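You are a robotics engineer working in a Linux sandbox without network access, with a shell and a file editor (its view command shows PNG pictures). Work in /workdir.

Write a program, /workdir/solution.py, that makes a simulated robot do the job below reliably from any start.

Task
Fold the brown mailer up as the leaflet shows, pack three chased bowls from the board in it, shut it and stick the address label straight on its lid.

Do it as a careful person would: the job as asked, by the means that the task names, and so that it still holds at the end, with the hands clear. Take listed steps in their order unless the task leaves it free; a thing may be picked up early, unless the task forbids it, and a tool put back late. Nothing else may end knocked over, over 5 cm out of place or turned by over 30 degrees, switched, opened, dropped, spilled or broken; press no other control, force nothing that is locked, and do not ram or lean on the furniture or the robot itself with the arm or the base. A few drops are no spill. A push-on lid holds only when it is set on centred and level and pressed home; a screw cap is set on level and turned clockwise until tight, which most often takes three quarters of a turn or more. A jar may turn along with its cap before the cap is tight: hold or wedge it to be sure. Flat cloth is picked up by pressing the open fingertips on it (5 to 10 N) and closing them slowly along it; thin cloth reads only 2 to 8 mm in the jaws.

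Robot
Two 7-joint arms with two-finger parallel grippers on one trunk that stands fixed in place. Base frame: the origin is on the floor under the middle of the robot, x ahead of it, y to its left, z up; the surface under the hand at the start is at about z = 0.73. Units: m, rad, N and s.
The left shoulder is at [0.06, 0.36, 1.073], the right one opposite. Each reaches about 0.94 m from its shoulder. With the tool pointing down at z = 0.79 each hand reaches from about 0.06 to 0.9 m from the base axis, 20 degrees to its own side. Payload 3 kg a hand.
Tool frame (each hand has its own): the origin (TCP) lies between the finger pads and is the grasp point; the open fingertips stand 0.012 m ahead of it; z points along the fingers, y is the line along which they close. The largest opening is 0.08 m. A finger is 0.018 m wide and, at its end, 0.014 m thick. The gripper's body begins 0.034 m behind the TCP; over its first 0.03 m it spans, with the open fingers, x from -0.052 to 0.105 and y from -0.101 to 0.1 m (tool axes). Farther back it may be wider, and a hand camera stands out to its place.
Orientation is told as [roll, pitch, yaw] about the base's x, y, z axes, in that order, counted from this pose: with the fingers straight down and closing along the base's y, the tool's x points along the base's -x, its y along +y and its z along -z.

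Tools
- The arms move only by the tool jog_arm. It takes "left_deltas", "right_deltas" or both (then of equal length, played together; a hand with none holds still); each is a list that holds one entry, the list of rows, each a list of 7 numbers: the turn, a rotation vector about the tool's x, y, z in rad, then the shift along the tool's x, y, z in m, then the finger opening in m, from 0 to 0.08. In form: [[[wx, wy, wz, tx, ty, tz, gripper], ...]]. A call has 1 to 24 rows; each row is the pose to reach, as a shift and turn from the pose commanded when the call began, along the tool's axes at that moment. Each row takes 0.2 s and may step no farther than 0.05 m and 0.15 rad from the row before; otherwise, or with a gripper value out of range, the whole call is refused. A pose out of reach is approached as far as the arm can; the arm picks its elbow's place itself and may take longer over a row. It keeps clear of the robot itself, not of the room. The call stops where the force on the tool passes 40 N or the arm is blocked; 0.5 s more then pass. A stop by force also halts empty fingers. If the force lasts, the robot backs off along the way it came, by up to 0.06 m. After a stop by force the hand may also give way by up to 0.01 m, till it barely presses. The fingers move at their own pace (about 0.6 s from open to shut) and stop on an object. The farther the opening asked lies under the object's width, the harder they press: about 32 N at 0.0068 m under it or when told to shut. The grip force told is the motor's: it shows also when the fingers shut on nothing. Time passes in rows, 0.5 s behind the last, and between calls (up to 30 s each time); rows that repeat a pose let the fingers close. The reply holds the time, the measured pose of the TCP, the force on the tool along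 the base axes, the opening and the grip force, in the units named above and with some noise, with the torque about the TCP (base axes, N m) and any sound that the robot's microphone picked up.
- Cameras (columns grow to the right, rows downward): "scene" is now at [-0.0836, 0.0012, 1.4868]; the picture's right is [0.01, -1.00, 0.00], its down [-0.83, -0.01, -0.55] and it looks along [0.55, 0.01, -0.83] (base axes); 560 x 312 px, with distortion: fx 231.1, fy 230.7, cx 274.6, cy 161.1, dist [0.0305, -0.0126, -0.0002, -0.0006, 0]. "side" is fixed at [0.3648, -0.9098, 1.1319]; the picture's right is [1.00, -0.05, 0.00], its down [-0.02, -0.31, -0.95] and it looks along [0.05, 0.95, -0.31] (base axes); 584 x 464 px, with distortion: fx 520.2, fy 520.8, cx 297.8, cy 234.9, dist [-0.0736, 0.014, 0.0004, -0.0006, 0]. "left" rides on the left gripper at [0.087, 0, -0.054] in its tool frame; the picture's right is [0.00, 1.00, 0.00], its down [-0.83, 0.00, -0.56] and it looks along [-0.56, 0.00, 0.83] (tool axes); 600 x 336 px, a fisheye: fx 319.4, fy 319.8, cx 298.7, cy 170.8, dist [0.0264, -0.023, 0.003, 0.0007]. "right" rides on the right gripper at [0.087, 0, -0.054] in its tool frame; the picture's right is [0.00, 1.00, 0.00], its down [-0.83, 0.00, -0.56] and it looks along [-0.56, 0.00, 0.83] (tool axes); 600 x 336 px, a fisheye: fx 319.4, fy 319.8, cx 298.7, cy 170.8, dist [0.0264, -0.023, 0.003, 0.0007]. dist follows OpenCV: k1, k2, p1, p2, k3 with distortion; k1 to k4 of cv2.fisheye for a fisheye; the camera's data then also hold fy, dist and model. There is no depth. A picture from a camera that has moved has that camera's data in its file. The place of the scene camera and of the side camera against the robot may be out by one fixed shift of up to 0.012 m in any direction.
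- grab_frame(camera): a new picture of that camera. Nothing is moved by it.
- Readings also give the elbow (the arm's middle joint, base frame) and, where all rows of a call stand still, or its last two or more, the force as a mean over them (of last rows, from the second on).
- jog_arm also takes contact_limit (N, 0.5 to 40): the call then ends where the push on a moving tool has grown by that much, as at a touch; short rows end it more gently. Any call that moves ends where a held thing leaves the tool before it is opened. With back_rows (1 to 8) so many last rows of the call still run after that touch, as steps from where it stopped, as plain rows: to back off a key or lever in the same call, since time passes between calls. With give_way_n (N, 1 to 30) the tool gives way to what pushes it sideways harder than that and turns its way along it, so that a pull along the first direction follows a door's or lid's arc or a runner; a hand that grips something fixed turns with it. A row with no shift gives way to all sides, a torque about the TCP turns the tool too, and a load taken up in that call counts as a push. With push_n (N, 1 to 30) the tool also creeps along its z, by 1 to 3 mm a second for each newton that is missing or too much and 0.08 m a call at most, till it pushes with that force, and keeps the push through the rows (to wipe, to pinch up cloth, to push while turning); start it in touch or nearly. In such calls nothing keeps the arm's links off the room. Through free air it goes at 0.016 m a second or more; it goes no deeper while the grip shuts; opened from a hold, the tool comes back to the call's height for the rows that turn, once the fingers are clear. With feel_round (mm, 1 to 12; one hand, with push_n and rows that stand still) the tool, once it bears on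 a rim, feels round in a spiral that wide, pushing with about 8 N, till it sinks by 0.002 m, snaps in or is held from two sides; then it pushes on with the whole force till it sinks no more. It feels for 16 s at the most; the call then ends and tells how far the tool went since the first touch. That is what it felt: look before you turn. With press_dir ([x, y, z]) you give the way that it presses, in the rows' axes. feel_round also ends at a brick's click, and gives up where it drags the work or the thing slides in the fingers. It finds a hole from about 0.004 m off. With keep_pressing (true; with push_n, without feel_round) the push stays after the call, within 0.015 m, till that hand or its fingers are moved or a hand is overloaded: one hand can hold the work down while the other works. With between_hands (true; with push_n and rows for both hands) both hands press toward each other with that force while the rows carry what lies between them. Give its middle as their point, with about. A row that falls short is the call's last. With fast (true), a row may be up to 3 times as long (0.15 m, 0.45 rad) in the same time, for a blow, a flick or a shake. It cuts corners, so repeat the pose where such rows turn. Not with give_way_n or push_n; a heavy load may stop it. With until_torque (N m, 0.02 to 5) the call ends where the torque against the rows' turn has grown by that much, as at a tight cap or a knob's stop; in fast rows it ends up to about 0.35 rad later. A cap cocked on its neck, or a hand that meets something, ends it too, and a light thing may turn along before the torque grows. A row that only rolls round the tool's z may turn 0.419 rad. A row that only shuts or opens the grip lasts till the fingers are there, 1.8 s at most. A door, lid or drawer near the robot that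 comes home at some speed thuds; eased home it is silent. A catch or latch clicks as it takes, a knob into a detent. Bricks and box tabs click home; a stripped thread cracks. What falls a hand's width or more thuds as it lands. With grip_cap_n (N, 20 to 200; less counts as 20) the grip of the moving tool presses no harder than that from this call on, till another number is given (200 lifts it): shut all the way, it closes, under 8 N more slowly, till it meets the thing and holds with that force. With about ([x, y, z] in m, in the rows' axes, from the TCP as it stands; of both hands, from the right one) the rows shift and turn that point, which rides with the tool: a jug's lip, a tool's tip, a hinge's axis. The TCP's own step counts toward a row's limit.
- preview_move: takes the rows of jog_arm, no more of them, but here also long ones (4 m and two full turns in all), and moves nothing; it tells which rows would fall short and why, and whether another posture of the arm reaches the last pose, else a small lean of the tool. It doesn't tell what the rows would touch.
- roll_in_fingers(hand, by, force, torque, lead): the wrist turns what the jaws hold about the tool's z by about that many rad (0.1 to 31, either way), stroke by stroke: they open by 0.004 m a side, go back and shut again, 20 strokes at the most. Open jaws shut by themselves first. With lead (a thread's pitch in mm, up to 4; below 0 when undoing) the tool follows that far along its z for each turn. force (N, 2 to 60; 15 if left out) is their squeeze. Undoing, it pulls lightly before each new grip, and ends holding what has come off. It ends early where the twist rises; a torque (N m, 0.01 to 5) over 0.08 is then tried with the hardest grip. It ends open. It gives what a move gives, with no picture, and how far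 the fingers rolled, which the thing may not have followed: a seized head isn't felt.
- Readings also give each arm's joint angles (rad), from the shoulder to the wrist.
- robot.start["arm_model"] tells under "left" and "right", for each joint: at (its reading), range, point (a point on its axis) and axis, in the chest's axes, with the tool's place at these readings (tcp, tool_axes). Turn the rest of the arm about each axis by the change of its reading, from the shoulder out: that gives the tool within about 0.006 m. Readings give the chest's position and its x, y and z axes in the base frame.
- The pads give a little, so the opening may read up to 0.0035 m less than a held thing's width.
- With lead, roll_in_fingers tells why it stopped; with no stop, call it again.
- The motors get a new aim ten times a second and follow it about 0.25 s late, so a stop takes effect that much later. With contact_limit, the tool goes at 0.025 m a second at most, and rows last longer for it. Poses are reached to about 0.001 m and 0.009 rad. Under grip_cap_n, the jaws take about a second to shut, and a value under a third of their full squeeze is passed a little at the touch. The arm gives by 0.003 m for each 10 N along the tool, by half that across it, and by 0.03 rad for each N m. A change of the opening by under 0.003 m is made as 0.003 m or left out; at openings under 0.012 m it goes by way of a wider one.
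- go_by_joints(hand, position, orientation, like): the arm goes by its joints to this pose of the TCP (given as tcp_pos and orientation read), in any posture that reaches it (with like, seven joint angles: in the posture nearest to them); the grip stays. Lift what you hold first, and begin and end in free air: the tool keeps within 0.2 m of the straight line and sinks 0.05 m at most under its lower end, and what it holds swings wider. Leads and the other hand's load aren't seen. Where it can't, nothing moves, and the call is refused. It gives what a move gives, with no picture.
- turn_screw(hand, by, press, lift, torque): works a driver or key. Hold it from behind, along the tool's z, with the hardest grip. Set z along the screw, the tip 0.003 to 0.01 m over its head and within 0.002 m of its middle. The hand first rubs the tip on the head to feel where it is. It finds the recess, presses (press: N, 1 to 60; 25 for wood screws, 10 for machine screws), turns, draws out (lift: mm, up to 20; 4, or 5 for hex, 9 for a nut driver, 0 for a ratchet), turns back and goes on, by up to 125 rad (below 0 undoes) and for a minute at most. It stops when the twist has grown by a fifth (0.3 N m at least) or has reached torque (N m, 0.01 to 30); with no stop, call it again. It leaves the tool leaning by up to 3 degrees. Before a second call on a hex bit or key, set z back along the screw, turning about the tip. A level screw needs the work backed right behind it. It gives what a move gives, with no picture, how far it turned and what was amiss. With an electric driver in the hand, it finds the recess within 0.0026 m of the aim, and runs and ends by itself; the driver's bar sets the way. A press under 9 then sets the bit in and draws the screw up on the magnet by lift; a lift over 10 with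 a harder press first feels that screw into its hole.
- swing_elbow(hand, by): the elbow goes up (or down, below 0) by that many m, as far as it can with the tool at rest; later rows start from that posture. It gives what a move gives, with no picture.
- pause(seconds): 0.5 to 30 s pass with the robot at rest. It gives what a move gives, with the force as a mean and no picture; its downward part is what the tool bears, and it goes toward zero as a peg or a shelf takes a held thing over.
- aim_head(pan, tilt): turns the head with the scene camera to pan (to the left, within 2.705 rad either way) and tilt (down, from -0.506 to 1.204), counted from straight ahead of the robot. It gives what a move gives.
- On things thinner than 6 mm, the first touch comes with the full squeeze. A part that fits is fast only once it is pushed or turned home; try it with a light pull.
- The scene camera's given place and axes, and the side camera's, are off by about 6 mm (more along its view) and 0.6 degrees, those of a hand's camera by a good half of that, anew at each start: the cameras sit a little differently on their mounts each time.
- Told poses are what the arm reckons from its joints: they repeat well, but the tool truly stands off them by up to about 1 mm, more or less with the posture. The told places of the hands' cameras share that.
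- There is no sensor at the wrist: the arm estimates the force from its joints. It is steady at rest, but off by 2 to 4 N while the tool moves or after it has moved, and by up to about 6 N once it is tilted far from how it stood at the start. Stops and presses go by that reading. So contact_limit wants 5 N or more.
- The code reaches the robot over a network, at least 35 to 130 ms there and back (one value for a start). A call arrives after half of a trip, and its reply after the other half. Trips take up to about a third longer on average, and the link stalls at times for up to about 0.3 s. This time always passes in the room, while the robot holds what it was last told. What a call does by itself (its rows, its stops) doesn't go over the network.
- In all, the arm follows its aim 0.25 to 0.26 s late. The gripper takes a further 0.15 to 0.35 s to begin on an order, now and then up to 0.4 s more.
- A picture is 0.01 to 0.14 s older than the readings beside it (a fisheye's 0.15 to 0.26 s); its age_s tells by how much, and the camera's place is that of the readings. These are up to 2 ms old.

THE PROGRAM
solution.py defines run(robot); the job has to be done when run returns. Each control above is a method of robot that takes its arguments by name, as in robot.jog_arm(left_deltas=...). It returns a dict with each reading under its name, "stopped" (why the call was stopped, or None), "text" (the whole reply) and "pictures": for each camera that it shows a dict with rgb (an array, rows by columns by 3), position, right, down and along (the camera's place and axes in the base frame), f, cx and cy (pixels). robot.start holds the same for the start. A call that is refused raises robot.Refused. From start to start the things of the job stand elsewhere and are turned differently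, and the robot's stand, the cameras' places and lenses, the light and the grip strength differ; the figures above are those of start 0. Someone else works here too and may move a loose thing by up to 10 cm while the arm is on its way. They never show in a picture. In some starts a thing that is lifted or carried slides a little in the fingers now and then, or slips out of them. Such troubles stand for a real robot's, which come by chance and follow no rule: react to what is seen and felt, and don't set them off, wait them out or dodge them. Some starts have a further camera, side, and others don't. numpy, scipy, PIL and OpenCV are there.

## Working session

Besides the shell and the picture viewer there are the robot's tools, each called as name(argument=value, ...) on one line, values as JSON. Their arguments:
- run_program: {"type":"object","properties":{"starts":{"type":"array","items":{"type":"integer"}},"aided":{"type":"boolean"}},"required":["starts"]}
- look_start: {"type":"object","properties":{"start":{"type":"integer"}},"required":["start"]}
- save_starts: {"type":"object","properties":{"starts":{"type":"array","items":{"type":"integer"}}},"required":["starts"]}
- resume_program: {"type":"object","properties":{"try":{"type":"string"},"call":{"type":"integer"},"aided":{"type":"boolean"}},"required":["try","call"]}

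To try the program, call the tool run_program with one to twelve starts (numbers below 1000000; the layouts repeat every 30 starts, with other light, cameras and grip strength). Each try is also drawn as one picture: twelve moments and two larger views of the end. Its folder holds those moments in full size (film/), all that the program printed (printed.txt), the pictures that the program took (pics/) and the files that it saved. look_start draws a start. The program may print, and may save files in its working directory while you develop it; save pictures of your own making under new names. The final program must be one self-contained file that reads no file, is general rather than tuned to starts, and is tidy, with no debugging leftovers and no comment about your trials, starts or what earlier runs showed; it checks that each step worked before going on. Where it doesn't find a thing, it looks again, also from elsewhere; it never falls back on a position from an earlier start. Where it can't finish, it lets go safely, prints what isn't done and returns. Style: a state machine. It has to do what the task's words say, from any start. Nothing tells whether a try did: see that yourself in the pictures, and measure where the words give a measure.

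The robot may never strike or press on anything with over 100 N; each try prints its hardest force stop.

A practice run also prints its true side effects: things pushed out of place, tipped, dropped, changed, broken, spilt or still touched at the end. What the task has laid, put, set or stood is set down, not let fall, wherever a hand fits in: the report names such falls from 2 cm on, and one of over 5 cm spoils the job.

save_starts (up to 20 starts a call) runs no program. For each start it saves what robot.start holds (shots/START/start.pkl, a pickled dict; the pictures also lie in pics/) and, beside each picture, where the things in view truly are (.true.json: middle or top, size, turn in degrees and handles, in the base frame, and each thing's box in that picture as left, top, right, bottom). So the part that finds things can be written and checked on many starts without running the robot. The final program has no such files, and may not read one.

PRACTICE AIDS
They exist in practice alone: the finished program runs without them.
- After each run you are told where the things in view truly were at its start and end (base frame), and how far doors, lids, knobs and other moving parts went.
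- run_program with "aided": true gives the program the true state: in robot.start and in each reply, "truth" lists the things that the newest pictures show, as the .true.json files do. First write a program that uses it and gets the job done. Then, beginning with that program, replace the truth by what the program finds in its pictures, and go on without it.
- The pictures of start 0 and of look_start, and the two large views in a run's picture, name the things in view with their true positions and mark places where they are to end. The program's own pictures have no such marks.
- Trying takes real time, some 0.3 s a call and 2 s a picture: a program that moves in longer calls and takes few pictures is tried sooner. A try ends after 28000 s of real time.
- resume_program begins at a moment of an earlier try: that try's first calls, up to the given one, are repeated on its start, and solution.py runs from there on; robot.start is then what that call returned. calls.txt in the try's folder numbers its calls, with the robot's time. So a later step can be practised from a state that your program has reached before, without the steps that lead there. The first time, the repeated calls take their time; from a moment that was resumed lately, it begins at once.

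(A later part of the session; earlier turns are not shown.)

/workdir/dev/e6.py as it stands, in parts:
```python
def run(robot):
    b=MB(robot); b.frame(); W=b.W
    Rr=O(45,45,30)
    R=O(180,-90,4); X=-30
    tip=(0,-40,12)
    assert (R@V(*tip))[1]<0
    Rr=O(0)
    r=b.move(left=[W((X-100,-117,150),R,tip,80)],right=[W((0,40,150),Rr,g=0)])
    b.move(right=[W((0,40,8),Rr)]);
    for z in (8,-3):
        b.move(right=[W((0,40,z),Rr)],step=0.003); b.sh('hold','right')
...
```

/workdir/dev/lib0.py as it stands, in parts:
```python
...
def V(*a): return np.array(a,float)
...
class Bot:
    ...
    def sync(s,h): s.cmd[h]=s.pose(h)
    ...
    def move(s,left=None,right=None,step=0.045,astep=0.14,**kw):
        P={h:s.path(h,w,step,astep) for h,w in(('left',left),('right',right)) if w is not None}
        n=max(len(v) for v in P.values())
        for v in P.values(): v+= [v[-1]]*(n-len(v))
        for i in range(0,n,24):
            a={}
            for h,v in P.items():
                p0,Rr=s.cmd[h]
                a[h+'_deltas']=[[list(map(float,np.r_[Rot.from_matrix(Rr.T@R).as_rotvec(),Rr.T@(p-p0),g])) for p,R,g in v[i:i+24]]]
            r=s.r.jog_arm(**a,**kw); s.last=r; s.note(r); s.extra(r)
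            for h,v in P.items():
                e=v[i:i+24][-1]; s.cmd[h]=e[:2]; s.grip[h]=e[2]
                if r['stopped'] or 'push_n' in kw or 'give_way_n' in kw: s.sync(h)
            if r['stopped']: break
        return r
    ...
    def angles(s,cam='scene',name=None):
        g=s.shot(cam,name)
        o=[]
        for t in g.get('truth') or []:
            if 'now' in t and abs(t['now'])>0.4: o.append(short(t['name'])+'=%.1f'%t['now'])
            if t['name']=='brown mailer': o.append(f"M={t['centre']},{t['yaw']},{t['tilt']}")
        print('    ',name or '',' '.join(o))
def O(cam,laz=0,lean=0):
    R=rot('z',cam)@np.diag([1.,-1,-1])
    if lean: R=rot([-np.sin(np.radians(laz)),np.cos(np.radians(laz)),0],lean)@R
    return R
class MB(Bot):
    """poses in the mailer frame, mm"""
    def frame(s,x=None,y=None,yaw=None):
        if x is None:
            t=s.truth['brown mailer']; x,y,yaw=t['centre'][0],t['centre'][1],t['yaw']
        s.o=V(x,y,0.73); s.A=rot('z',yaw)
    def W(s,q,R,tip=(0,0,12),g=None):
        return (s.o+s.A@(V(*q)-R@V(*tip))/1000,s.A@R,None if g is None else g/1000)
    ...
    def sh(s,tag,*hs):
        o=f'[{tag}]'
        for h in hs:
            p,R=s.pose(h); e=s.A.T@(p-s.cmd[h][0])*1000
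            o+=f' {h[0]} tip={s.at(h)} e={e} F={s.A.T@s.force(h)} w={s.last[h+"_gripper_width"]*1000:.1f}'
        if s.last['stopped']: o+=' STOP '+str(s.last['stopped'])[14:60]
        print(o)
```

```bash
cd /workdir/runs/011_start19; head -15 printed.txt
```

```text
[hold] r tip=[ 0.  39.3  8.2] e=[ 0.  -0.7  0.2] F=[0.8 0.1 1.2] w=0.0
[drag] r tip=[ 0.2 50.   7.6] e=[ 0.2 -0.  -0.4] F=[ 0.7 -0.7  0.2] w=0.0
[drag] r tip=[ 0.3 59.1  7.5] e=[ 0.3 -0.9 -0.5] F=[ 1.  -0.7  1.1] w=0.0
[drag] r tip=[ 0.2 49.5  7.8] e=[ 0.2 -0.5 -0.2] F=[0.8 0.5 1.1] w=0.0
[drag] r tip=[ 0.2 38.9  7.4] e=[ 0.2 -1.1 -0.6] F=[0.1 1.  2.3] w=0.0
[hold] r tip=[-0.4 39.9  2.5] e=[-0.4 -0.1  5.5] F=[ 3.3 -4.  14.7] w=0.0
[drag] r tip=[-1.3 49.6  2.8] e=[-1.3 -0.4  5.8] F=[ 0.5 -7.3 15.4] w=0.0
      M=[0.555, 0.002, 0.731],-90.0,0
[drag] r tip=[-1.3 59.6  2.7] e=[-1.3 -0.4  5.7] F=[ 2.2 -5.7 13.9] w=0.0
      M=[0.564, 0.002, 0.731],-90.0,0
[drag] r tip=[ 0.1 52.8  2.7] e=[0.1 2.7 5.7] F=[ 2.4  4.7 12.4] w=0.0
      M=[0.558, 0.002, 0.731],-90.0,0
[drag] r tip=[-0.2 42.8  2.7] e=[-0.2  2.7  5.7] F=[ 2.8  4.  11.3] w=0.0
      M=[0.549, 0.002, 0.731],-90.0,0
      M=[0.549, 0.002, 0.732],-90.0,0
```

```bash
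cd /workdir/dev; cat > e7.py <<'EOF'
def run(robot):
    b=MB(robot); b.frame(); W=b.W
    X=-30; tip=(0,-40,12); R=O(180,-90,4)
    Rr=O(45,45,25)
    r=b.move(left=[W((X,-117,150),R,tip,80)],right=[W((10,40,150),Rr,g=0)])
    b.move(right=[W((10,40,12),Rr)]); b.move(right=[W((10,40,-4),Rr)],step=0.003); b.sh('hold','right');b.angles('right'); b.frame()
    for tilt,pre,follow,step in [(4,6,0,0.01),(3,6,1,0.008),(3,8,1.3,0.008),(4,9,0,0.02)]:
        R=O(180,-90,tilt)
        b.move(left=[W((X,-120,40),R,tip),W((X,-118,5),R,tip),W((X,-116,0.3),R,tip)]); 
        y=-111.5+pre
        b.move(left=[W((X,y,0.3),R,tip),(None,None)],step=0.002); b.sh('j','left')
        L=52.5
        def arc(a): return W((X,y+L-L*np.cos(np.radians(a)),0.3+L*np.sin(np.radians(a))),O(180,-90,tilt-a*follow),tip)
        b.move(left=[arc(a) for a in np.arange(0,32,np.degrees(step/0.0525)*0.6)[1:]],step=0.03); b.sh('k','left'); b.angles('left',f'a{tilt}{pre}')
        fw=b.truth['brown mailer front wall']['now']
        b.move(left=[(b.cmd['left'][0]+V(-0.02,0,0),None)]); b.angles('left','rel'); b.frame()
        if fw>10: break
    robot.pause(seconds=5); b.angles('left')
    if b.truth['brown mailer front wall']['now']<5: return
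    R=O(180,-135,15);X=-60
    b.move(left=[W((X,-150,90),R),(None,None,0.0),(None,None),(None,None)])
    tip=(0,14,12)
    def at(y,z): return W((X,y,z),R,tip)
    b.move(left=[at(-125,80),at(-125,7)])
    for a,h in [(60,7),(90,35),(110,35),(130,30),(150,22),(170,10)]:
        x=-59-h/np.tan(np.radians(a))-1.5/np.sin(np.radians(a))
        if a==60: x=-59-52.5*np.cos(np.radians(a))
        if a<140: b.move(left=[at(-115,h),at(x,h)],step=0.01)
        else: b.move(left=[at(-115,35),at(-30,35),at(x,h)],step=0.01)
        b.sh(f'push{a}','left'); b.angles('left',f'p{a}')
        b.move(left=[at(-60,40)]*(a>140)+[at(-115,h)],step=0.02); b.angles('left',f'r{a}')
        if a in(90,130,170): robot.pause(seconds=20); b.angles('left')
EOF
./mk lib0.py e7.py
```

```text
(no output)
```

run_program(starts=[19], aided=true)

```text
start 19: the program ran to its end; ended at 37 s after 30 calls; force stops 1, the hardest at 44 N; side effects: none; picture: runs/012_start19/film.png
truly, at the start (base frame, m): brown mailer middle [0.546, 0.001, 0.731], turned -90.0 degrees; chased bowl middle [0.619, 0.35, 0.751], turned -71.0 degrees; brown mailer inside top [0.55, 0.001, 0.733], turned -90.0 degrees; chased bowl middle [0.529, 0.318, 0.751], turned -71.0 degrees; chased bowl middle [0.709, 0.381, 0.751], turned -71.0 degrees; address label middle [0.528, -0.323, 0.805], turned -92.0 degrees; brown mailer right front ear middle [0.462, -0.125, 0.731], turned to -0.0 degrees (shut 90.0, open 0.0); brown mailer front wall middle [0.461, 0.001, 0.731], turned to 0.0 degrees (shut 90.0, open 0.0); brown mailer right outer wall middle [0.546, -0.129, 0.731], turned to -0.0 degrees (shut 90.0, open 0.0); brown mailer right wall top middle [0.546, -0.159, 0.731], turned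 to 0.0 degrees (shut 90.0, open 0.0); brown mailer right inner wall middle [0.546, -0.188, 0.731], turned to 0.0 degrees (shut 90.0, open 0.0); brown mailer right back ear middle [0.631, -0.125, 0.731], turned to 0.0 degrees (shut 90.0, open 0.0); brown mailer back wall middle [0.632, 0.001, 0.731], turned to -0.0 degrees (shut 90.0, open 0.0); brown mailer left front ear middle [0.462, 0.127, 0.731], turned to -0.0 degrees (shut 90.0, open 0.0); brown mailer left outer wall middle [0.546, 0.131, 0.731], turned to -0.0 degrees (shut 90.0, open 0.0); board middle [0.619, 0.35, 0.735], turned -71.0 degrees
truly, at the end (base frame, m): brown mailer middle [0.522, -0.001, 0.732], turned -88.0 degrees; chased bowl middle [0.619, 0.35, 0.751], turned -71.0 degrees; brown mailer inside top [0.526, -0.001, 0.733], turned -88.0 degrees; chased bowl middle [0.529, 0.318, 0.751], turned -71.0 degrees; chased bowl middle [0.709, 0.381, 0.751], turned -71.0 degrees; address label middle [0.528, -0.323, 0.805], turned -92.0 degrees; brown mailer front wall middle [0.436, -0.004, 0.732], turned to 0.1 degrees (shut 90.0, open 0.0); brown mailer back wall middle [0.607, 0.002, 0.732], turned to -0.0 degrees (shut 90.0, open 0.0); brown mailer right outer wall middle [0.526, -0.131, 0.732], turned to 0.0 degrees (shut 90.0, open 0.0); brown mailer right back ear middle [0.61, -0.124, 0.732], turned to 0.0 degrees (shut 90.0, open 0.0); brown mailer left front ear middle [0.433, 0.121, 0.732], turned to 0.0 degrees (shut 90.0, open 0.0); brown mailer right wall top middle [0.527, -0.161, 0.732], turned to -0.0 degrees (shut 90.0, open 0.0); brown mailer left outer wall middle [0.517, 0.129, 0.732], turned to 0.0 degrees (shut 90.0, open 0.0); brown mailer right front ear middle [0.442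, -0.13, 0.732], turned to 0.0 degrees (shut 90.0, open 0.0); brown mailer right inner wall middle [0.528, -0.19, 0.732], turned to -0.0 degrees (shut 90.0, open 0.0); brown mailer left wall top middle [0.516, 0.158, 0.732], turned to 0.0 degrees (shut 90.0, open 0.0)
truly, parts that move: brown mailer right front ear turns from 90 (shut) to 0 (open) degrees: -0 at the start, -0 to -0 on the way, 0 at the end; brown mailer front wall turns from 90 (shut) to 0 (open) degrees: 0 at the start, 0 to 0.1 on the way, 0.1 at the end; brown mailer right outer wall turns from 90 (shut) to 0 (open) degrees: -0 at the start, -0 to 0.1 on the way, 0 at the end; brown mailer right wall top turns from 90 (shut) to 0 (open) degrees: 0 at the start, 0 to 0 on the way, -0 at the end; brown mailer right inner wall turns from 90 (shut) to 0 (open) degrees: 0 at the start, 0 to 0 on the way, -0 at the end; brown mailer right back ear turns from 90 (shut) to 0 (open) degrees: 0 at the start, 0 to 0 on the way, 0 at the end; brown mailer back wall turns from 90 (shut) to 0 (open) degrees: -0 at the start, -0 to -0 on the way, -0 at the end; brown mailer left front ear turns from 90 (shut) to 0 (open) degrees: -0 at the start, -0 to -0 on the way, 0 at the end
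   !! left hand out of reach, approached as far as the arm can: row 12 (row 12: the arm would meet the other arm; short by 0.026 m and 0.122 rad)
[hold] r tip=[45.9 -6.7 27.5] e=[ 36.1 -48.6  31.9] F=[0.3 1.8 0. ] w=0.0
      M=[0.546, 0.001, 0.731],-90.0,0
[j] l tip=[-53.  -65.1  14.8] e=[-22.9   0.5  11.7] F=[-0.3 -1.  -1.2] w=80.0
[k] l tip=[-54.4 -59.3  37.8] e=[-24.3   0.9  11.6] F=[-0.5  0.1 -1.8] w=80.0
     a46 M=[0.546, 0.001, 0.731],-90.0,0
     rel M=[0.546, 0.001, 0.731],-90.0,0
[j] l tip=[-53.3 -64.2  14.2] e=[-23.3   1.4  11.8] F=[-0.9 -1.3  0. ] w=80.0
[k] l tip=[-53.4 -58.8  26.6] e=[-24.1   3.6  18. ] F=[-2.8 -2.5 13.4] w=79.0
     a36 M=[0.546, 0.001, 0.731],-90.0,0
     rel M=[0.531, -0.002, 0.731],-89.0,0
[j] l tip=[-51.5 -61.7  14. ] e=[-21.5   1.9  11.6] F=[-0.2 -2.6  0.3] w=80.0
[k] l tip=[-51.3 -51.8  33.1] e=[0. 0. 0.] F=[0.1 0.8 4.5] w=79.6 STOP  6 (left hand): the force on the tool passed i
     a38 M=[0.531, -0.001, 0.732],-89.0,0
     rel M=[0.522, -0.001, 0.732],-88.0,0
   !! left hand out of reach, approached as far as the arm can: row 4 (row 4: the arm would meet the other arm; short by 0.008 m and 0.14 rad)
[j] l tip=[-40.4 -61.   34.7] e=[-10.7   5.   31.3] F=[-0.4 -1.  -0.7] w=80.0
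[k] l tip=[-41.1 -48.2  55.9] e=[-11.3  12.4  29.4] F=[-0.6 -1.3  0.1] w=80.0
     a49 M=[0.522, -0.001, 0.732],-88.0,0
     rel M=[0.522, -0.001, 0.732],-88.0,0
      M=[0.522, -0.001, 0.732],-88.0,0
```

```bash
cd /workdir/dev; python3 - <<'EOF'
s=open('lib0.py').read()
s=s.replace("if r['stopped'] or 'push_n' in kw or 'give_way_n' in kw: s.sync(h)","if r['stopped'] or 'push_n' in kw or 'give_way_n' in kw or h+' hand out of reach' in r['text']: s.sync(h)")
open('lib0.py','w').write(s)
s=open('e7.py').read()
s=s.replace("X=-30;","X=-40;").replace("W((10,40","W((25,40").replace("O(45,45,25)","O(45,45,30)").replace("W((X,-117,150)","W((X-80,-117,150)").replace("40,-4)","40,-3)")
open('e7.py','w').write(s)
EOF
./mk lib0.py e7.py
```

```text
(no output)
```

run_program(starts=[19], aided=true)

```text
start 19: the program ran to its end; ended at 37 s after 30 calls; force stops 2, the hardest at 41 N; side effects: none; picture: runs/013_start19/film.png
truly, at the start (base frame, m): brown mailer middle [0.546, 0.001, 0.731], turned -90.0 degrees; chased bowl middle [0.619, 0.35, 0.751], turned -71.0 degrees; brown mailer inside top [0.55, 0.001, 0.733], turned -90.0 degrees; chased bowl middle [0.529, 0.318, 0.751], turned -71.0 degrees; chased bowl middle [0.709, 0.381, 0.751], turned -71.0 degrees; address label middle [0.528, -0.323, 0.805], turned -92.0 degrees; brown mailer right front ear middle [0.462, -0.125, 0.731], turned to -0.0 degrees (shut 90.0, open 0.0); brown mailer front wall middle [0.461, 0.001, 0.731], turned to 0.0 degrees (shut 90.0, open 0.0); brown mailer right outer wall middle [0.546, -0.129, 0.731], turned to -0.0 degrees (shut 90.0, open 0.0); brown mailer right wall top middle [0.546, -0.159, 0.731], turned to 0.0 degrees (shut 90.0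, open 0.0); brown mailer right inner wall middle [0.546, -0.188, 0.731], turned to 0.0 degrees (shut 90.0, open 0.0); brown mailer right back ear middle [0.631, -0.125, 0.731], turned to 0.0 degrees (shut 90.0, open 0.0); brown mailer back wall middle [0.632, 0.001, 0.731], turned to -0.0 degrees (shut 90.0, open 0.0); brown mailer left front ear middle [0.462, 0.127, 0.731], turned to -0.0 degrees (shut 90.0, open 0.0); brown mailer left outer wall middle [0.546, 0.131, 0.731], turned to -0.0 degrees (shut 90.0, open 0.0); board middle [0.619, 0.35, 0.735], turned -71.0 degrees
truly, at the end (base frame, m): brown mailer middle [0.556, -0.001, 0.732], turned -91.0 degrees; chased bowl middle [0.619, 0.35, 0.751], turned -71.0 degrees; brown mailer inside top [0.56, -0.001, 0.733], turned -91.0 degrees; chased bowl middle [0.529, 0.318, 0.751], turned -71.0 degrees; chased bowl middle [0.709, 0.381, 0.751], turned -71.0 degrees; address label middle [0.528, -0.323, 0.805], turned -92.0 degrees; brown mailer front wall middle [0.471, 0.001, 0.732], turned to -0.0 degrees (shut 90.0, open 0.0); brown mailer back wall middle [0.642, -0.003, 0.731], turned to -0.0 degrees (shut 90.0, open 0.0); brown mailer left front ear middle [0.475, 0.127, 0.732], turned to 0.1 degrees (shut 90.0, open 0.0); brown mailer right back ear middle [0.637, -0.129, 0.732], turned to 0.0 degrees (shut 90.0, open 0.0); brown mailer right outer wall middle [0.553, -0.131, 0.732], turned to 0.2 degrees (shut 90.0, open 0.0); brown mailer left outer wall middle [0.559, 0.129, 0.732], turned to 0.1 degrees (shut 90.0, open 0.0); brown mailer lid middle [0.725, -0.005, 0.732], turned to 0.0 degrees (shut 90.0, open 0.0); brown mailer right wall top middle [0.552, -0.16, 0.732], turned to -0.0 degrees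 (shut 90.0, open 0.0); brown mailer left wall top middle [0.56, 0.159, 0.732], turned to -0.0 degrees (shut 90.0, open 0.0); brown mailer right lid wing middle [0.724, -0.116, 0.732], turned to 0.0 degrees (shut 90.0, open 0.0)
truly, parts that move: brown mailer right front ear turns from 90 (shut) to 0 (open) degrees: -0 at the start, -0 to -0 on the way, 0 at the end; brown mailer front wall turns from 90 (shut) to 0 (open) degrees: 0 at the start, 0 to 8.7 on the way, -0 at the end; brown mailer right outer wall turns from 90 (shut) to 0 (open) degrees: -0 at the start, -0 to 0.8 on the way, 0.2 at the end; brown mailer right wall top turns from 90 (shut) to 0 (open) degrees: 0 at the start, 0 to 0 on the way, -0 at the end; brown mailer right inner wall turns from 90 (shut) to 0 (open) degrees: 0 at the start, 0 to 0 on the way, 0 at the end; brown mailer right back ear turns from 90 (shut) to 0 (open) degrees: 0 at the start, 0 to 0 on the way, 0 at the end; brown mailer back wall turns from 90 (shut) to 0 (open) degrees: -0 at the start, -0 to 3.1 on the way, -0 at the end; brown mailer left front ear turns from 90 (shut) to 0 (open) degrees: -0 at the start, -0 to 0.1 on the way, 0.1 at the end
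[hold] r tip=[25.5 40.4  6.9] e=[0.5 0.4 9.9] F=[ 5.1 -6.  22.8] w=0.0
      M=[0.546, 0.001, 0.731],-90.0,0
[j] l tip=[-40.  -68.3   3.4] e=[-0.  -2.7  0.3] F=[-1.2 -8.8  0.7] w=80.0
[k] l tip=[-41.5 -64.   24.9] e=[-1.4 -3.8 -1.3] F=[-2.  -5.7 -3.9] w=80.0
     a46 M=[0.551, 0.002, 0.731],-91.0,0 ROW=0.6 LOW=0.5
     rel M=[0.551, 0.002, 0.731],-91.0,0 ROW=0.6 LOW=0.5
[j] l tip=[-40.3 -69.4   2.4] e=[-0.3 -3.7  0. ] F=[ -3.6 -11.4   2.9] w=80.0
   !! left hand out of reach, approached as far as the arm can: row 3 (row 3: the arm would meet the other arm; short by 0.001 m and 0.052 rad)
[k] l tip=[-39.8 -66.5  10.1] e=[0. 0. 0.] F=[ -3.1 -11.3  11.1] w=78.5
     a36 M=[0.554, 0.002, 0.731],-92.0,0
     rel M=[0.552, 0.001, 0.731],-91.0,0
[j] l tip=[-40.5 -63.8   2.3] e=[-0.4 -0.1 -0.1] F=[-0.7 -3.   1.3] w=80.0
   !! left hand out of reach, approached as far as the arm can: row 3 (row 3: the arm would meet the other arm; short by 0.002 m and 0.14 rad)
[k] l tip=[-38.9 -61.3   8.8] e=[0. 0. 0.] F=[-1.8 -4.7 14.6] w=79.3
     a38 M=[0.561, 0.0, 0.731],-92.0,0
     rel M=[0.547, 0.0, 0.731],-91.0,0
[j] l tip=[-39.9 -62.4   3.4] e=[0.2 0.2 0.3] F=[-1.4 -1.3  0.3] w=80.0
[k] l tip=[-40.1 -57.   26.3] e=[0.  0.2 0.1] F=[-0.5 -0.1 -1.7] w=80.0
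     a49 M=[0.556, -0.001, 0.732],-91.0,0
     rel M=[0.556, -0.001, 0.732],-91.0,0
      M=[0.556, -0.001, 0.732],-91.0,0
```

```bash
cd /workdir/dev; cat > e8.py <<'EOF'
def run(robot):
    b=MB(robot); b.frame(); W=b.W
    tip=(0,40,12); R=O(-90,180,4); assert (R@V(*tip))[0]<0
    Rr=O(0,0,35)
    r=b.move(left=[W((-220,0,150),R,tip,80)],right=[W((-20,0,150),Rr,g=0)])
    b.move(right=[W((-20,0,12),Rr)]); b.move(right=[W((-20,0,0),Rr)],step=0.003); b.sh('hold','right')
    b.move(left=[W((-222,0,40),R,tip),W((-221,0,5),R,tip),W((-219,0,0.8),R,tip)]); 
    x=-214.5+3
    b.move(left=[W((x,0,0.8),R,tip),(None,None)],step=0.002); b.sh('j','left')
    for z,dx in [(10,0.7),(20,2.5),(30,5.5),(45,13),(60,25),(70,38)]:
        b.move(left=[W((x+dx,0,z),O(-90,180,4+z*0.0),tip)],step=0.005); b.sh('k','left'); b.angles('left',f'a{z}')
    b.move(left=[W((x-10,0,70),R,tip)]); b.angles('left','rel')
    R=O(-90,180,25)
    b.move(left=[W((-240,0,100),R),(None,None,0.0),(None,None),(None,None)]); b.angles('left','rel')
    tip=(0,-14,12)
    def at(x,z): return W((x,0,z),R,tip)
    b.move(left=[at(-228,60),at(-228,13)])
    for a,h in [(30,13),(45,20),(60,25),(90,35),(110,35),(130,30)]:
        x=-103.2-h/np.tan(np.radians(a))-1.5/np.sin(np.radians(a))
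        b.move(left=[at(-175,h),at(x,h)],step=0.015)
        b.sh(f'push{a}','left'); b.angles('left',f'p{a}')
        b.move(left=[at(-200,h)],step=0.02); b.angles('left',f'r{a}')
        if a in(90,130,170): robot.pause(seconds=20); b.angles('left')
EOF
./mk lib0.py e8.py
```

```text
(no output)
```

run_program(starts=[19], aided=true)

```text
start 19: the program ran to its end; ended at 88 s after 50 calls; force stops 1, the hardest at 51 N; side effects: parcel is still touched; picture: runs/014_start19/film.png
truly, at the start (base frame, m): brown mailer middle [0.546, 0.001, 0.731], turned -90.0 degrees; chased bowl middle [0.619, 0.35, 0.751], turned -71.0 degrees; brown mailer inside top [0.55, 0.001, 0.733], turned -90.0 degrees; chased bowl middle [0.529, 0.318, 0.751], turned -71.0 degrees; chased bowl middle [0.709, 0.381, 0.751], turned -71.0 degrees; address label middle [0.528, -0.323, 0.805], turned -92.0 degrees; brown mailer right front ear middle [0.462, -0.125, 0.731], turned to -0.0 degrees (shut 90.0, open 0.0); brown mailer front wall middle [0.461, 0.001, 0.731], turned to 0.0 degrees (shut 90.0, open 0.0); brown mailer right outer wall middle [0.546, -0.129, 0.731], turned to -0.0 degrees (shut 90.0, open 0.0); brown mailer right wall top middle [0.546, -0.159, 0.731], turned to 0.0 degrees (shut 90.0, open 0.0); brown mailer right inner wall middle [0.546, -0.188, 0.731], turned to 0.0 degrees (shut 90.0, open 0.0); brown mailer right back ear middle [0.631, -0.125, 0.731], turned to 0.0 degrees (shut 90.0, open 0.0); brown mailer back wall middle [0.632, 0.001, 0.731], turned to -0.0 degrees (shut 90.0, open 0.0); brown mailer left front ear middle [0.462, 0.127, 0.731], turned to -0.0 degrees (shut 90.0, open 0.0); brown mailer left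 outer wall middle [0.546, 0.131, 0.731], turned to -0.0 degrees (shut 90.0, open 0.0); board middle [0.619, 0.35, 0.735], turned -71.0 degrees
truly, at the end (base frame, m): brown mailer middle [0.547, 0.018, 0.731], turned -90.0 degrees; chased bowl middle [0.503, 0.224, 0.744], turned -61.0 degrees; brown mailer inside top [0.551, 0.018, 0.733], turned -90.0 degrees; chased bowl middle [0.615, 0.356, 0.751], turned -74.0 degrees; chased bowl middle [0.707, 0.383, 0.751], turned -74.0 degrees; address label middle [0.528, -0.323, 0.805], turned -92.0 degrees; brown mailer left inner wall middle [0.546, 0.208, 0.732], turned to 0.0 degrees (shut 90.0, open 0.0); brown mailer left wall top middle [0.546, 0.178, 0.732], turned to -0.0 degrees (shut 90.0, open 0.0); brown mailer left outer wall middle [0.546, 0.148, 0.732], turned to 0.0 degrees (shut 90.0, open 0.0); brown mailer front wall middle [0.462, 0.018, 0.732], turned to 0.0 degrees (shut 90.0, open 0.0); brown mailer back wall middle [0.633, 0.019, 0.731], turned to -0.0 degrees (shut 90.0, open 0.0); brown mailer left front ear middle [0.462, 0.144, 0.732], turned to 0.0 degrees (shut 90.0, open 0.0); brown mailer left back ear middle [0.631, 0.145, 0.732], turned to 0.0 degrees (shut 90.0, open 0.0); brown mailer right outer wall middle [0.548, -0.112, 0.731], turned to -0.0 degrees (shut 90.0, open 0.0); brown mailer right front ear middle [0.463, -0.108, 0.732], turned to 0.0 degrees (shut 90.0, open 0.0); brown mailer right back ear middle [0.632, -0.107, 0.732], turned to 0.0 degrees (shut 90.0, open 0.0)
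truly, parts that move: brown mailer right front ear turns from 90 (shut) to 0 (open) degrees: -0 at the start, -0 to -0 on the way, 0 at the end; brown mailer front wall turns from 90 (shut) to 0 (open) degrees: 0 at the start, 0 to 0 on the way, 0 at the end; brown mailer right outer wall turns from 90 (shut) to 0 (open) degrees: -0 at the start, -0 to -0 on the way, -0 at the end; brown mailer right wall top turns from 90 (shut) to 0 (open) degrees: 0 at the start, 0 to 0 on the way, 0 at the end; brown mailer right inner wall turns from 90 (shut) to 0 (open) degrees: 0 at the start, 0 to 0 on the way, 0 at the end; brown mailer right back ear turns from 90 (shut) to 0 (open) degrees: 0 at the start, 0 to 0 on the way, 0 at the end; brown mailer back wall turns from 90 (shut) to 0 (open) degrees: -0 at the start, -0 to -0 on the way, -0 at the end; brown mailer left front ear turns from 90 (shut) to 0 (open) degrees: -0 at the start, -0 to -0 on the way, 0 at the end
[hold] r tip=[-19.3  -0.2   7.7] e=[ 0.7 -0.2  7.7] F=[ 1.6 -5.1 22. ] w=0.0
[j] l tip=[-172.9    0.1    3.9] e=[-1.3  0.1  0.3] F=[-4.8  0.  -0.7] w=80.0
[k] l tip=[-172.5    0.2   12.8] e=[-1.6  0.2  0. ] F=[-4.6 -1.4 -2.4] w=80.0
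     a10 M=[0.546, 0.001, 0.731],-90.0,0 LIW=1.9 LWT=2.2 LOW=2.6
[k] l tip=[-168.6   -0.3   23.4] e=[ 0.5 -0.3  0.6] F=[-0.6 -0.4 -2.2] w=80.0
     a20 M=[0.546, 0.001, 0.731],-90.0,0 LWT=0.8 LIW=1.0
[k] l tip=[-166.5    0.2   33.1] e=[-0.4  0.2  0.3] F=[-0.5 -0.9 -2.5] w=80.0
     a30 M=[0.546, 0.001, 0.731],-90.0,0 LWT=0.8 LIW=1.0
[k] l tip=[-158.9   -0.2   48. ] e=[-0.3 -0.2  0.2] F=[-0.5 -0.7 -1.7] w=80.0
     a45 M=[0.546, 0.001, 0.731],-90.0,0 LWT=0.8 LIW=1.0
[k] l tip=[-146.5   -0.1   62.8] e=[ 0.1 -0.1  0. ] F=[-1.1 -1.4 -0.6] w=80.0
     a60 M=[0.546, 0.001, 0.731],-90.0,0 LWT=0.8 LIW=1.0
[k] l tip=[-133.4   -0.1   73. ] e=[ 0.2 -0.1  0.2] F=[-1.2 -1.3 -0.7] w=80.0
     a70 M=[0.546, 0.001, 0.731],-90.0,0 LWT=0.8 LIW=1.0
     rel M=[0.546, 0.001, 0.731],-90.0,0 LIW=1.0 LWT=0.8
     rel M=[0.546, 0.001, 0.731],-90.0,0 LIW=1.0 LWT=0.8
[push30] l tip=[-142.3    0.9    8.8] e=[-0.8  0.8  1.7] F=[-4.3 -0.4  4.5] w=0.1
     p30 M=[0.549, -0.008, 0.731],-89.0,0
     r30 M=[0.547, 0.019, 0.732],-90.0,0
[push45] l tip=[-138.4   -0.3   14.2] e=[-0.3 -0.3  0.1] F=[-2.  -1.4 -1.6] w=0.0
     p45 M=[0.547, 0.018, 0.731],-90.0,0
     r45 M=[0.547, 0.018, 0.731],-90.0,0
[push60] l tip=[-132.2    0.5   19.2] e=[-0.1  0.5  0.1] F=[-2.6 -0.7 -1.1] w=0.0
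     p60 M=[0.547, 0.018, 0.731],-90.0,0
     r60 M=[0.547, 0.018, 0.731],-90.0,0
[push90] l tip=[-117.4    0.5   28.7] e=[ 0.1  0.5 -0.4] F=[-1.5 -1.2 -0.3] w=0.0
     p90 M=[0.547, 0.018, 0.731],-90.0,0
     r90 M=[0.547, 0.018, 0.731],-90.0,0
      M=[0.547, 0.018, 0.731],-90.0,0
[push110] l tip=[-105.     0.5   29.3] e=[-0.2  0.5  0.2] F=[-1.9 -0.8  0. ] w=0.0
     p110 M=[0.547, 0.018, 0.731],-90.0,0
     r110 M=[0.547, 0.018, 0.731],-90.0,0
[push130] l tip=[-92.9   0.   24. ] e=[-0.2  0.  -0.1] F=[-1.4 -1.9 -1.3] w=0.0
     p130 M=[0.547, 0.018, 0.731],-90.0,0
     r130 M=[0.547, 0.018, 0.731],-90.0,0
      M=[0.547, 0.018, 0.731],-90.0,0
```

```bash
cd /workdir/dev; cat > e9.py <<'EOF'
def run(robot):
    b=MB(robot); b.frame(); W=b.W
    Rr=O(0)
    r=b.move(left=[W((-200,-100,200),O(-90),g=0)],right=[W((0,40,150),Rr,g=0)])
    b.move(right=[W((0,40,8),Rr)]); b.move(right=[W((0,40,-2),Rr)],step=0.003)
    b.move(right=[W((0,-15,-2),Rr)],step=0.008); b.move(right=[W((0,-15,30),Rr)]); b.angles('right'); b.frame()
    Rr=O(0,20,30)
    b.move(right=[W((50,-20,15),Rr)]); b.move(right=[W((50,-20,-2),Rr)],step=0.003); b.sh('hold','right');b.angles('right'); b.frame()
    R=O(-90,-90,25); X=-50; tip=(-9,0,12)
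    def at(y,z): return W((X,y,z),R,tip)
    b.move(left=[at(-125,100),at(-125,-8),at(-105,-8)]); b.angles('left','u0')
    def fw(t):
        b.angles('left',t)
    for a,h in [(10,0),(20,0),(30,0),(45,0),(60,30),(75,35),(90,35),(110,35),(130,30),(150,22)]:
        if h==0: y,z=-59-44*np.cos(np.radians(a)),44*np.sin(np.radians(a))
        else: y,z=-59-h/np.tan(np.radians(a))-1.5/np.sin(np.radians(a)),h+1.5
        if a>90: R=O(180,-135,15); tip=(0,14,12)
        b.move(left=[at(y,z)],step=0.01); b.sh(f'push{a}','left'); fw(f'p{a}')
        if a<=45: b.move(left=[at(-105,-8)],step=0.02)
        else: b.move(left=[at(-70,40)]*(a>100)+[at(-112,12)],step=0.02)
        fw(f'r{a}')
        if a in(90,130): robot.pause(seconds=20); fw('wait')
EOF
./mk lib0.py e9.py
```

```text
(no output)
```

run_program(starts=[19], aided=true)

```text
start 19: the program ran to its end; ended at 89 s after 55 calls; force stops 1, the hardest at 40 N; side effects: parcel is still touched; picture: runs/015_start19/film.png
truly, at the start (base frame, m): brown mailer middle [0.546, 0.001, 0.731], turned -90.0 degrees; chased bowl middle [0.619, 0.35, 0.751], turned -71.0 degrees; brown mailer inside top [0.55, 0.001, 0.733], turned -90.0 degrees; chased bowl middle [0.529, 0.318, 0.751], turned -71.0 degrees; chased bowl middle [0.709, 0.381, 0.751], turned -71.0 degrees; address label middle [0.528, -0.323, 0.805], turned -92.0 degrees; brown mailer right front ear middle [0.462, -0.125, 0.731], turned to -0.0 degrees (shut 90.0, open 0.0); brown mailer front wall middle [0.461, 0.001, 0.731], turned to 0.0 degrees (shut 90.0, open 0.0); brown mailer right outer wall middle [0.546, -0.129, 0.731], turned to -0.0 degrees (shut 90.0, open 0.0); brown mailer right wall top middle [0.546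, -0.159, 0.731], turned to 0.0 degrees (shut 90.0, open 0.0); brown mailer right inner wall middle [0.546, -0.188, 0.731], turned to 0.0 degrees (shut 90.0, open 0.0); brown mailer right back ear middle [0.631, -0.125, 0.731], turned to 0.0 degrees (shut 90.0, open 0.0); brown mailer back wall middle [0.632, 0.001, 0.731], turned to -0.0 degrees (shut 90.0, open 0.0); brown mailer left front ear middle [0.462, 0.127, 0.731], turned to -0.0 degrees (shut 90.0, open 0.0); brown mailer left outer wall middle [0.546, 0.131, 0.731], turned to -0.0 degrees (shut 90.0, open 0.0); board middle [0.619, 0.35, 0.735], turned -71.0 degrees
truly, at the end (base frame, m): brown mailer middle [0.543, -0.021, 0.731], turned -117.0 degrees; chased bowl middle [0.619, 0.35, 0.751], turned -71.0 degrees; brown mailer inside top [0.546, -0.022, 0.733], turned -117.0 degrees; chased bowl middle [0.529, 0.318, 0.751], turned -71.0 degrees; chased bowl middle [0.709, 0.381, 0.751], turned -71.0 degrees; address label middle [0.528, -0.323, 0.805], turned -92.0 degrees; brown mailer front wall middle [0.469, 0.017, 0.744], turned to 27.8 degrees (shut 90.0, open 0.0); brown mailer right outer wall middle [0.484, -0.136, 0.732], turned to 0.3 degrees (shut 90.0, open 0.0); brown mailer right front ear middle [0.413, -0.096, 0.743], turned to 0.0 degrees (shut 90.0, open 0.0); brown mailer right wall top middle [0.47, -0.163, 0.732], turned to 0.0 degrees (shut 90.0, open 0.0); brown mailer back wall middle [0.619, -0.059, 0.731], turned to -0.0 degrees (shut 90.0, open 0.0); brown mailer right inner wall middle [0.457, -0.189, 0.732], turned to -0.0 degrees (shut 90.0, open 0.0); brown mailer right back ear middle [0.561, -0.171, 0.732], turned to 0.5 degrees (shut 90.0, open 0.0); brown mailer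 left front ear middle [0.527, 0.128, 0.743], turned to 0.0 degrees (shut 90.0, open 0.0); brown mailer left outer wall middle [0.601, 0.095, 0.732], turned to 0.0 degrees (shut 90.0, open 0.0); brown mailer lid middle [0.694, -0.097, 0.732], turned to 0.0 degrees (shut 90.0, open 0.0)
truly, parts that move: brown mailer right front ear turns from 90 (shut) to 0 (open) degrees: -0 at the start, -0 to -0 on the way, 0 at the end; brown mailer front wall turns from 90 (shut) to 0 (open) degrees: 0 at the start, 0 to 59.9 on the way, 27.8 at the end; brown mailer right outer wall turns from 90 (shut) to 0 (open) degrees: -0 at the start, -0 to 0.5 on the way, 0.3 at the end; brown mailer right wall top turns from 90 (shut) to 0 (open) degrees: 0 at the start, 0 to 0 on the way, 0 at the end; brown mailer right inner wall turns from 90 (shut) to 0 (open) degrees: 0 at the start, 0 to 0 on the way, -0 at the end; brown mailer right back ear turns from 90 (shut) to 0 (open) degrees: 0 at the start, 0 to 0.5 on the way, 0.5 at the end; brown mailer back wall turns from 90 (shut) to 0 (open) degrees: -0 at the start, -0 to -0 on the way, -0 at the end; brown mailer left front ear turns from 90 (shut) to 0 (open) degrees: -0 at the start, -0 to -0 on the way, 0 at the end
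      M=[0.497, 0.002, 0.732],-90.0,0
[hold] r tip=[ 50.3 -20.8   6.9] e=[ 0.3 -0.9  8.9] F=[ 2.5 -6.3 29.3] w=0.0
      M=[0.497, 0.002, 0.731],-90.0,0
     u0 M=[0.499, 0.002, 0.731],-91.0,0
[push10] l tip=[ -50.8 -111.3    1.5] e=[-0.8 -0.8 -2.3] F=[-3.5 -5.2 -4.9] w=0.0
     p10 M=[0.501, 0.001, 0.731],-91.0,0 FW=16.0
     r10 M=[0.501, 0.001, 0.731],-91.0,0 FW=2.8
[push20] l tip=[ -50.  -109.3    9.8] e=[-0.  -0.8 -1.4] F=[-1.2 -4.8 -5.7] w=0.0
     p20 M=[0.501, 0.001, 0.731],-91.0,0 FW=23.8
     r20 M=[0.501, 0.001, 0.731],-91.0,0 FW=5.0
[push30] l tip=[ -50.8 -105.6   17.4] e=[-0.8 -0.4 -0.8] F=[-0.3 -3.8 -3.6] w=0.0
     p30 M=[0.501, 0.001, 0.731],-92.0,0 FW=32.1
     r30 M=[0.502, 0.001, 0.731],-92.0,0 FW=8.3
[push45] l tip=[-50.3 -98.8  26.5] e=[-0.3 -0.6 -0.8] F=[-0.3 -2.3 -3.7] w=0.0
     p45 M=[0.502, 0.001, 0.731],-92.0,0 FW=44.2
     r45 M=[0.503, 0.001, 0.731],-92.0,0 FW=19.0
[push60] l tip=[-50.2 -86.9  26.5] e=[-0.2 -0.7 -1.2] F=[-0.1 -2.8 -5. ] w=0.0
     p60 M=[0.503, 0.001, 0.731],-92.0,0 FW=53.6
     r60 M=[0.503, 0.001, 0.731],-92.0,0 FW=23.8
[push75] l tip=[-49.5 -80.   33.4] e=[ 0.5 -1.9  0.7] F=[-1.2 -7.9  2.6] w=0.0
     p75 M=[0.506, 0.0, 0.731],-94.0,0 FW=59.9
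     r75 M=[0.506, 0.0, 0.731],-94.0,0 FW=27.2
[push90] l tip=[-50.4 -97.8  19.5] e=[0. 0. 0.] F=[-1.5 -2.2  2.4] w=0.0 STOP  4 (right hand): the force on the tool passed 
     p90 M=[0.511, -0.001, 0.731],-95.0,0 FW=27.5
     r90 M=[0.511, -0.001, 0.731],-95.0,0 FW=27.3
     wait M=[0.511, -0.001, 0.731],-95.0,0 FW=27.3
[push110] l tip=[-50.2 -63.5  33.4] e=[-0.4 -1.8 -0.5] F=[-5.1 -4.5 -1.4] w=0.0
     p110 M=[0.525, -0.009, 0.732],-103.0,0 FW=55.8
     r110 M=[0.525, -0.008, 0.731],-103.0,0 FW=27.4 ROW=0.5 RBE=0.5
[push130] l tip=[-49.4 -50.   29.1] e=[ 0.4 -0.4  0.2] F=[-0.9 -1.8  0.7] w=0.0
     p130 M=[0.536, -0.015, 0.731],-111.0,0 FW=27.7 RBE=0.5
     r130 M=[0.536, -0.015, 0.731],-111.0,0 FW=27.7 RBE=0.5
     wait M=[0.536, -0.015, 0.731],-111.0,0 FW=27.7 RBE=0.5
   !! left hand out of reach, approached as far as the arm can: row 9 (row 9: the arm would meet the other arm; short by 0.01 m and 0.0 rad)
[push150] l tip=[-51.1 -48.8  19.9] e=[0. 0. 0.] F=[-4.8 -5.2  1.5] w=0.0
     p150 M=[0.544, -0.021, 0.731],-117.0,0 FW=30.7 RBE=0.5
     r150 M=[0.543, -0.021, 0.731],-117.0,0 FW=27.8 RBE=0.5
```

```bash
cd /workdir/dev; cat > e10.py <<'EOF'
def run(robot):
    b=MB(robot); b.frame(); W=b.W
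    Rr=O(0)
    r=b.move(left=[W((-200,-100,200),O(-90),g=0)],right=[W((0,40,150),Rr,g=0)])
    b.move(right=[W((0,40,8),Rr)]); b.move(right=[W((0,40,-2),Rr)],step=0.003)
    b.move(right=[W((0,-15,-2),Rr)],step=0.008); b.move(right=[W((0,-15,30),Rr)]); b.angles('right'); b.frame()
    Rr=O(65,65,30)
    b.move(right=[W((5,15,15),Rr)]); b.move(right=[W((5,15,0),Rr)],step=0.003); b.sh('hold','right');b.angles('right'); b.frame()
    R=O(-90,-100,30); X=-28; tip=(-9,0,12)
    def at(a,r=44):
        a=np.radians(a); return W((X,-59-r*np.cos(a)-1.5*np.sin(a),1.5+r*np.sin(a)-1.5*np.cos(a)+(4 if a>2.2 else 0)),R,tip)
    b.move(left=[W((X,-125,100),R,tip),W((X,-125,-8),R,tip),at(-12)]); b.angles('left','u0')
    def fw(t):
        b.angles('left',t)
    cur=-12
    for a,back in [(75,15),(90,25),(110,35),(130,45),(150,55),(165,60),(178,60)]:
        b.move(left=[at(x) for x in np.linspace(cur,a,int((a-cur)/12)+2)[1:]]); b.sh(f'push{a}','left'); fw(f'p{a}')
        b.move(left=[at(x) for x in np.linspace(a,back,int((a-back)/12)+2)[1:]]); cur=back
        fw(f'r{a}')
        if a in(130,178): robot.pause(seconds=20); fw('wait')
EOF
./mk lib0.py e10.py
```

```text
(no output)
```

run_program(starts=[19], aided=true)

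```text
start 19: the program ran to its end; ended at 92 s after 43 calls; force stops 1, the hardest at 41 N; side effects: parcel is still touched; picture: runs/016_start19/film.png
truly, at the start (base frame, m): brown mailer middle [0.546, 0.001, 0.731], turned -90.0 degrees; chased bowl middle [0.619, 0.35, 0.751], turned -71.0 degrees; brown mailer inside top [0.55, 0.001, 0.733], turned -90.0 degrees; chased bowl middle [0.529, 0.318, 0.751], turned -71.0 degrees; chased bowl middle [0.709, 0.381, 0.751], turned -71.0 degrees; address label middle [0.528, -0.323, 0.805], turned -92.0 degrees; brown mailer right front ear middle [0.462, -0.125, 0.731], turned to -0.0 degrees (shut 90.0, open 0.0); brown mailer front wall middle [0.461, 0.001, 0.731], turned to 0.0 degrees (shut 90.0, open 0.0); brown mailer right outer wall middle [0.546, -0.129, 0.731], turned to -0.0 degrees (shut 90.0, open 0.0); brown mailer right wall top middle [0.546, -0.159, 0.731], turned to 0.0 degrees (shut 90.0, open 0.0); brown mailer right inner wall middle [0.546, -0.188, 0.731], turned to 0.0 degrees (shut 90.0, open 0.0); brown mailer right back ear middle [0.631, -0.125, 0.731], turned to 0.0 degrees (shut 90.0, open 0.0); brown mailer back wall middle [0.632, 0.001, 0.731], turned to -0.0 degrees (shut 90.0, open 0.0); brown mailer left front ear middle [0.462, 0.127, 0.731], turned to -0.0 degrees (shut 90.0, open 0.0); brown mailer left outer wall middle [0.546, 0.131, 0.731], turned to -0.0 degrees (shut 90.0, open 0.0); board middle [0.619, 0.35, 0.735], turned -71.0 degrees
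truly, at the end (base frame, m): brown mailer middle [0.508, 0.005, 0.731], turned -92.0 degrees; chased bowl middle [0.619, 0.35, 0.751], turned -71.0 degrees; brown mailer inside top [0.512, 0.005, 0.733], turned -92.0 degrees; chased bowl middle [0.529, 0.318, 0.751], turned -71.0 degrees; chased bowl middle [0.709, 0.381, 0.751], turned -71.0 degrees; address label middle [0.528, -0.323, 0.805], turned -92.0 degrees; brown mailer front wall middle [0.445, 0.007, 0.757], turned to 80.3 degrees (shut 90.0, open 0.0); brown mailer back wall middle [0.594, 0.002, 0.731], turned to -0.0 degrees (shut 90.0, open 0.0); brown mailer left front ear middle [0.442, 0.132, 0.755], turned to -13.6 degrees (shut 90.0, open 0.0); brown mailer right outer wall middle [0.504, -0.125, 0.732], turned to 0.0 degrees (shut 90.0, open 0.0); brown mailer right back ear middle [0.588, -0.124, 0.732], turned to 0.0 degrees (shut 90.0, open 0.0); brown mailer left outer wall middle [0.512, 0.135, 0.732], turned to 0.0 degrees (shut 90.0, open 0.0); brown mailer right front ear middle [0.435, -0.118, 0.755], turned to -13.6 degrees (shut 90.0, open 0.0); brown mailer left back ear middle [0.596, 0.128, 0.732], turned to 0.0 degrees (shut 90.0, open 0.0); brown mailer right wall top middle [0.503, -0.155, 0.732], turned to -0.0 degrees (shut 90.0, open 0.0); brown mailer lid middle [0.677, 0.0, 0.731], turned to 0.0 degrees (shut 90.0, open 0.0)
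truly, parts that move: brown mailer right front ear turns from 90 (shut) to 0 (open) degrees: -0 at the start, -24.1 to -0 on the way, -13.6 at the end; brown mailer front wall turns from 90 (shut) to 0 (open) degrees: 0 at the start, 0 to 145.6 on the way, 80.3 at the end; brown mailer right outer wall turns from 90 (shut) to 0 (open) degrees: -0 at the start, -0 to 0.3 on the way, 0 at the end; brown mailer right wall top turns from 90 (shut) to 0 (open) degrees: 0 at the start, 0 to 0 on the way, -0 at the end; brown mailer right inner wall turns from 90 (shut) to 0 (open) degrees: 0 at the start, 0 to 0 on the way, 0 at the end; brown mailer right back ear turns from 90 (shut) to 0 (open) degrees: 0 at the start, 0 to 0 on the way, 0 at the end; brown mailer back wall turns from 90 (shut) to 0 (open) degrees: -0 at the start, -0 to 0.1 on the way, -0 at the end; brown mailer left front ear turns from 90 (shut) to 0 (open) degrees: -0 at the start, -24.1 to -0 on the way, -13.6 at the end
      M=[0.498, 0.003, 0.731],-90.0,0
[hold] r tip=[ 5.2 14.2  7. ] e=[ 0.2 -0.8  7. ] F=[ 4.6 -5.7 21.1] w=0.0
      M=[0.498, 0.003, 0.731],-90.0,0
     u0 M=[0.502, 0.003, 0.731],-90.0,0 FW=0.6
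[push75] l tip=[-27.8 -80.7  37.8] e=[-0.1 -1.  -1.4] F=[-1.3 -7.3 -1.7] w=0.0
     p75 M=[0.503, 0.003, 0.731],-90.0,0 FW=69.3
     r75 M=[0.503, 0.003, 0.731],-90.0,0 FW=32.5
[push90] l tip=[-28.  -69.6  41.3] e=[-0.3 -1.3  0.2] F=[-1.  -6.8  0.1] w=0.0
     p90 M=[0.503, 0.003, 0.731],-90.0,0 FW=84.1
     r90 M=[0.503, 0.003, 0.731],-90.0,0 FW=40.4
[push110] l tip=[-27.4 -53.7  38.9] e=[ 0.3 -0.5 -0. ] F=[-0.9 -5.9  1.5] w=0.0
     p110 M=[0.503, 0.003, 0.731],-90.0,0 FW=104.6
     r110 M=[0.503, 0.003, 0.731],-90.0,0 FW=51.5
[push130] l tip=[-28.2 -40.9  34.6] e=[-0.4 -1.2 -1.1] F=[-3.4 -8.1 -1.6] w=0.0
     p130 M=[0.504, 0.003, 0.732],-91.0,0 FW=120.7
     r130 M=[0.504, 0.003, 0.731],-91.0,0 FW=60.4
     wait M=[0.504, 0.003, 0.731],-91.0,0 FW=60.4
[push150] l tip=[-27.3 -30.7  26.6] e=[ 0.4 -1.2  2.2] F=[-0.  -8.2  6.6] w=0.0
     p150 M=[0.504, 0.003, 0.731],-91.0,0 FW=137.7 LFE=-5.5 RFE=-5.5
     r150 M=[0.504, 0.003, 0.731],-91.0,0 FW=69.7 LFE=-0.8 RFE=-0.8
[push165] l tip=[-27.9 -26.4  22.2] e=[-0.1 -1.9  8.2] F=[  0.2 -10.3  20.8] w=0.0
     p165 M=[0.504, 0.003, 0.731],-91.0,0 FW=145.6 LFE=-22.1 RFE=-22.1
     r165 M=[0.504, 0.003, 0.731],-91.0,0 FW=75.8 LFE=-9.4 RFE=-9.4
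[push178] l tip=[-28.4 -24.3  22.6] e=[0. 0. 0.] F=[-1.6 -4.7  5.8] w=0.1 STOP  10 (left hand): the force on the tool passed 
     p178 M=[0.507, 0.005, 0.731],-92.0,0 FW=143.5 LFE=-23.8 RFE=-23.8
     r178 M=[0.508, 0.005, 0.731],-92.0,0 FW=80.3 LFE=-13.6 RFE=-13.6
     wait M=[0.508, 0.005, 0.731],-92.0,0 FW=80.3 LFE=-13.6 RFE=-13.6
```

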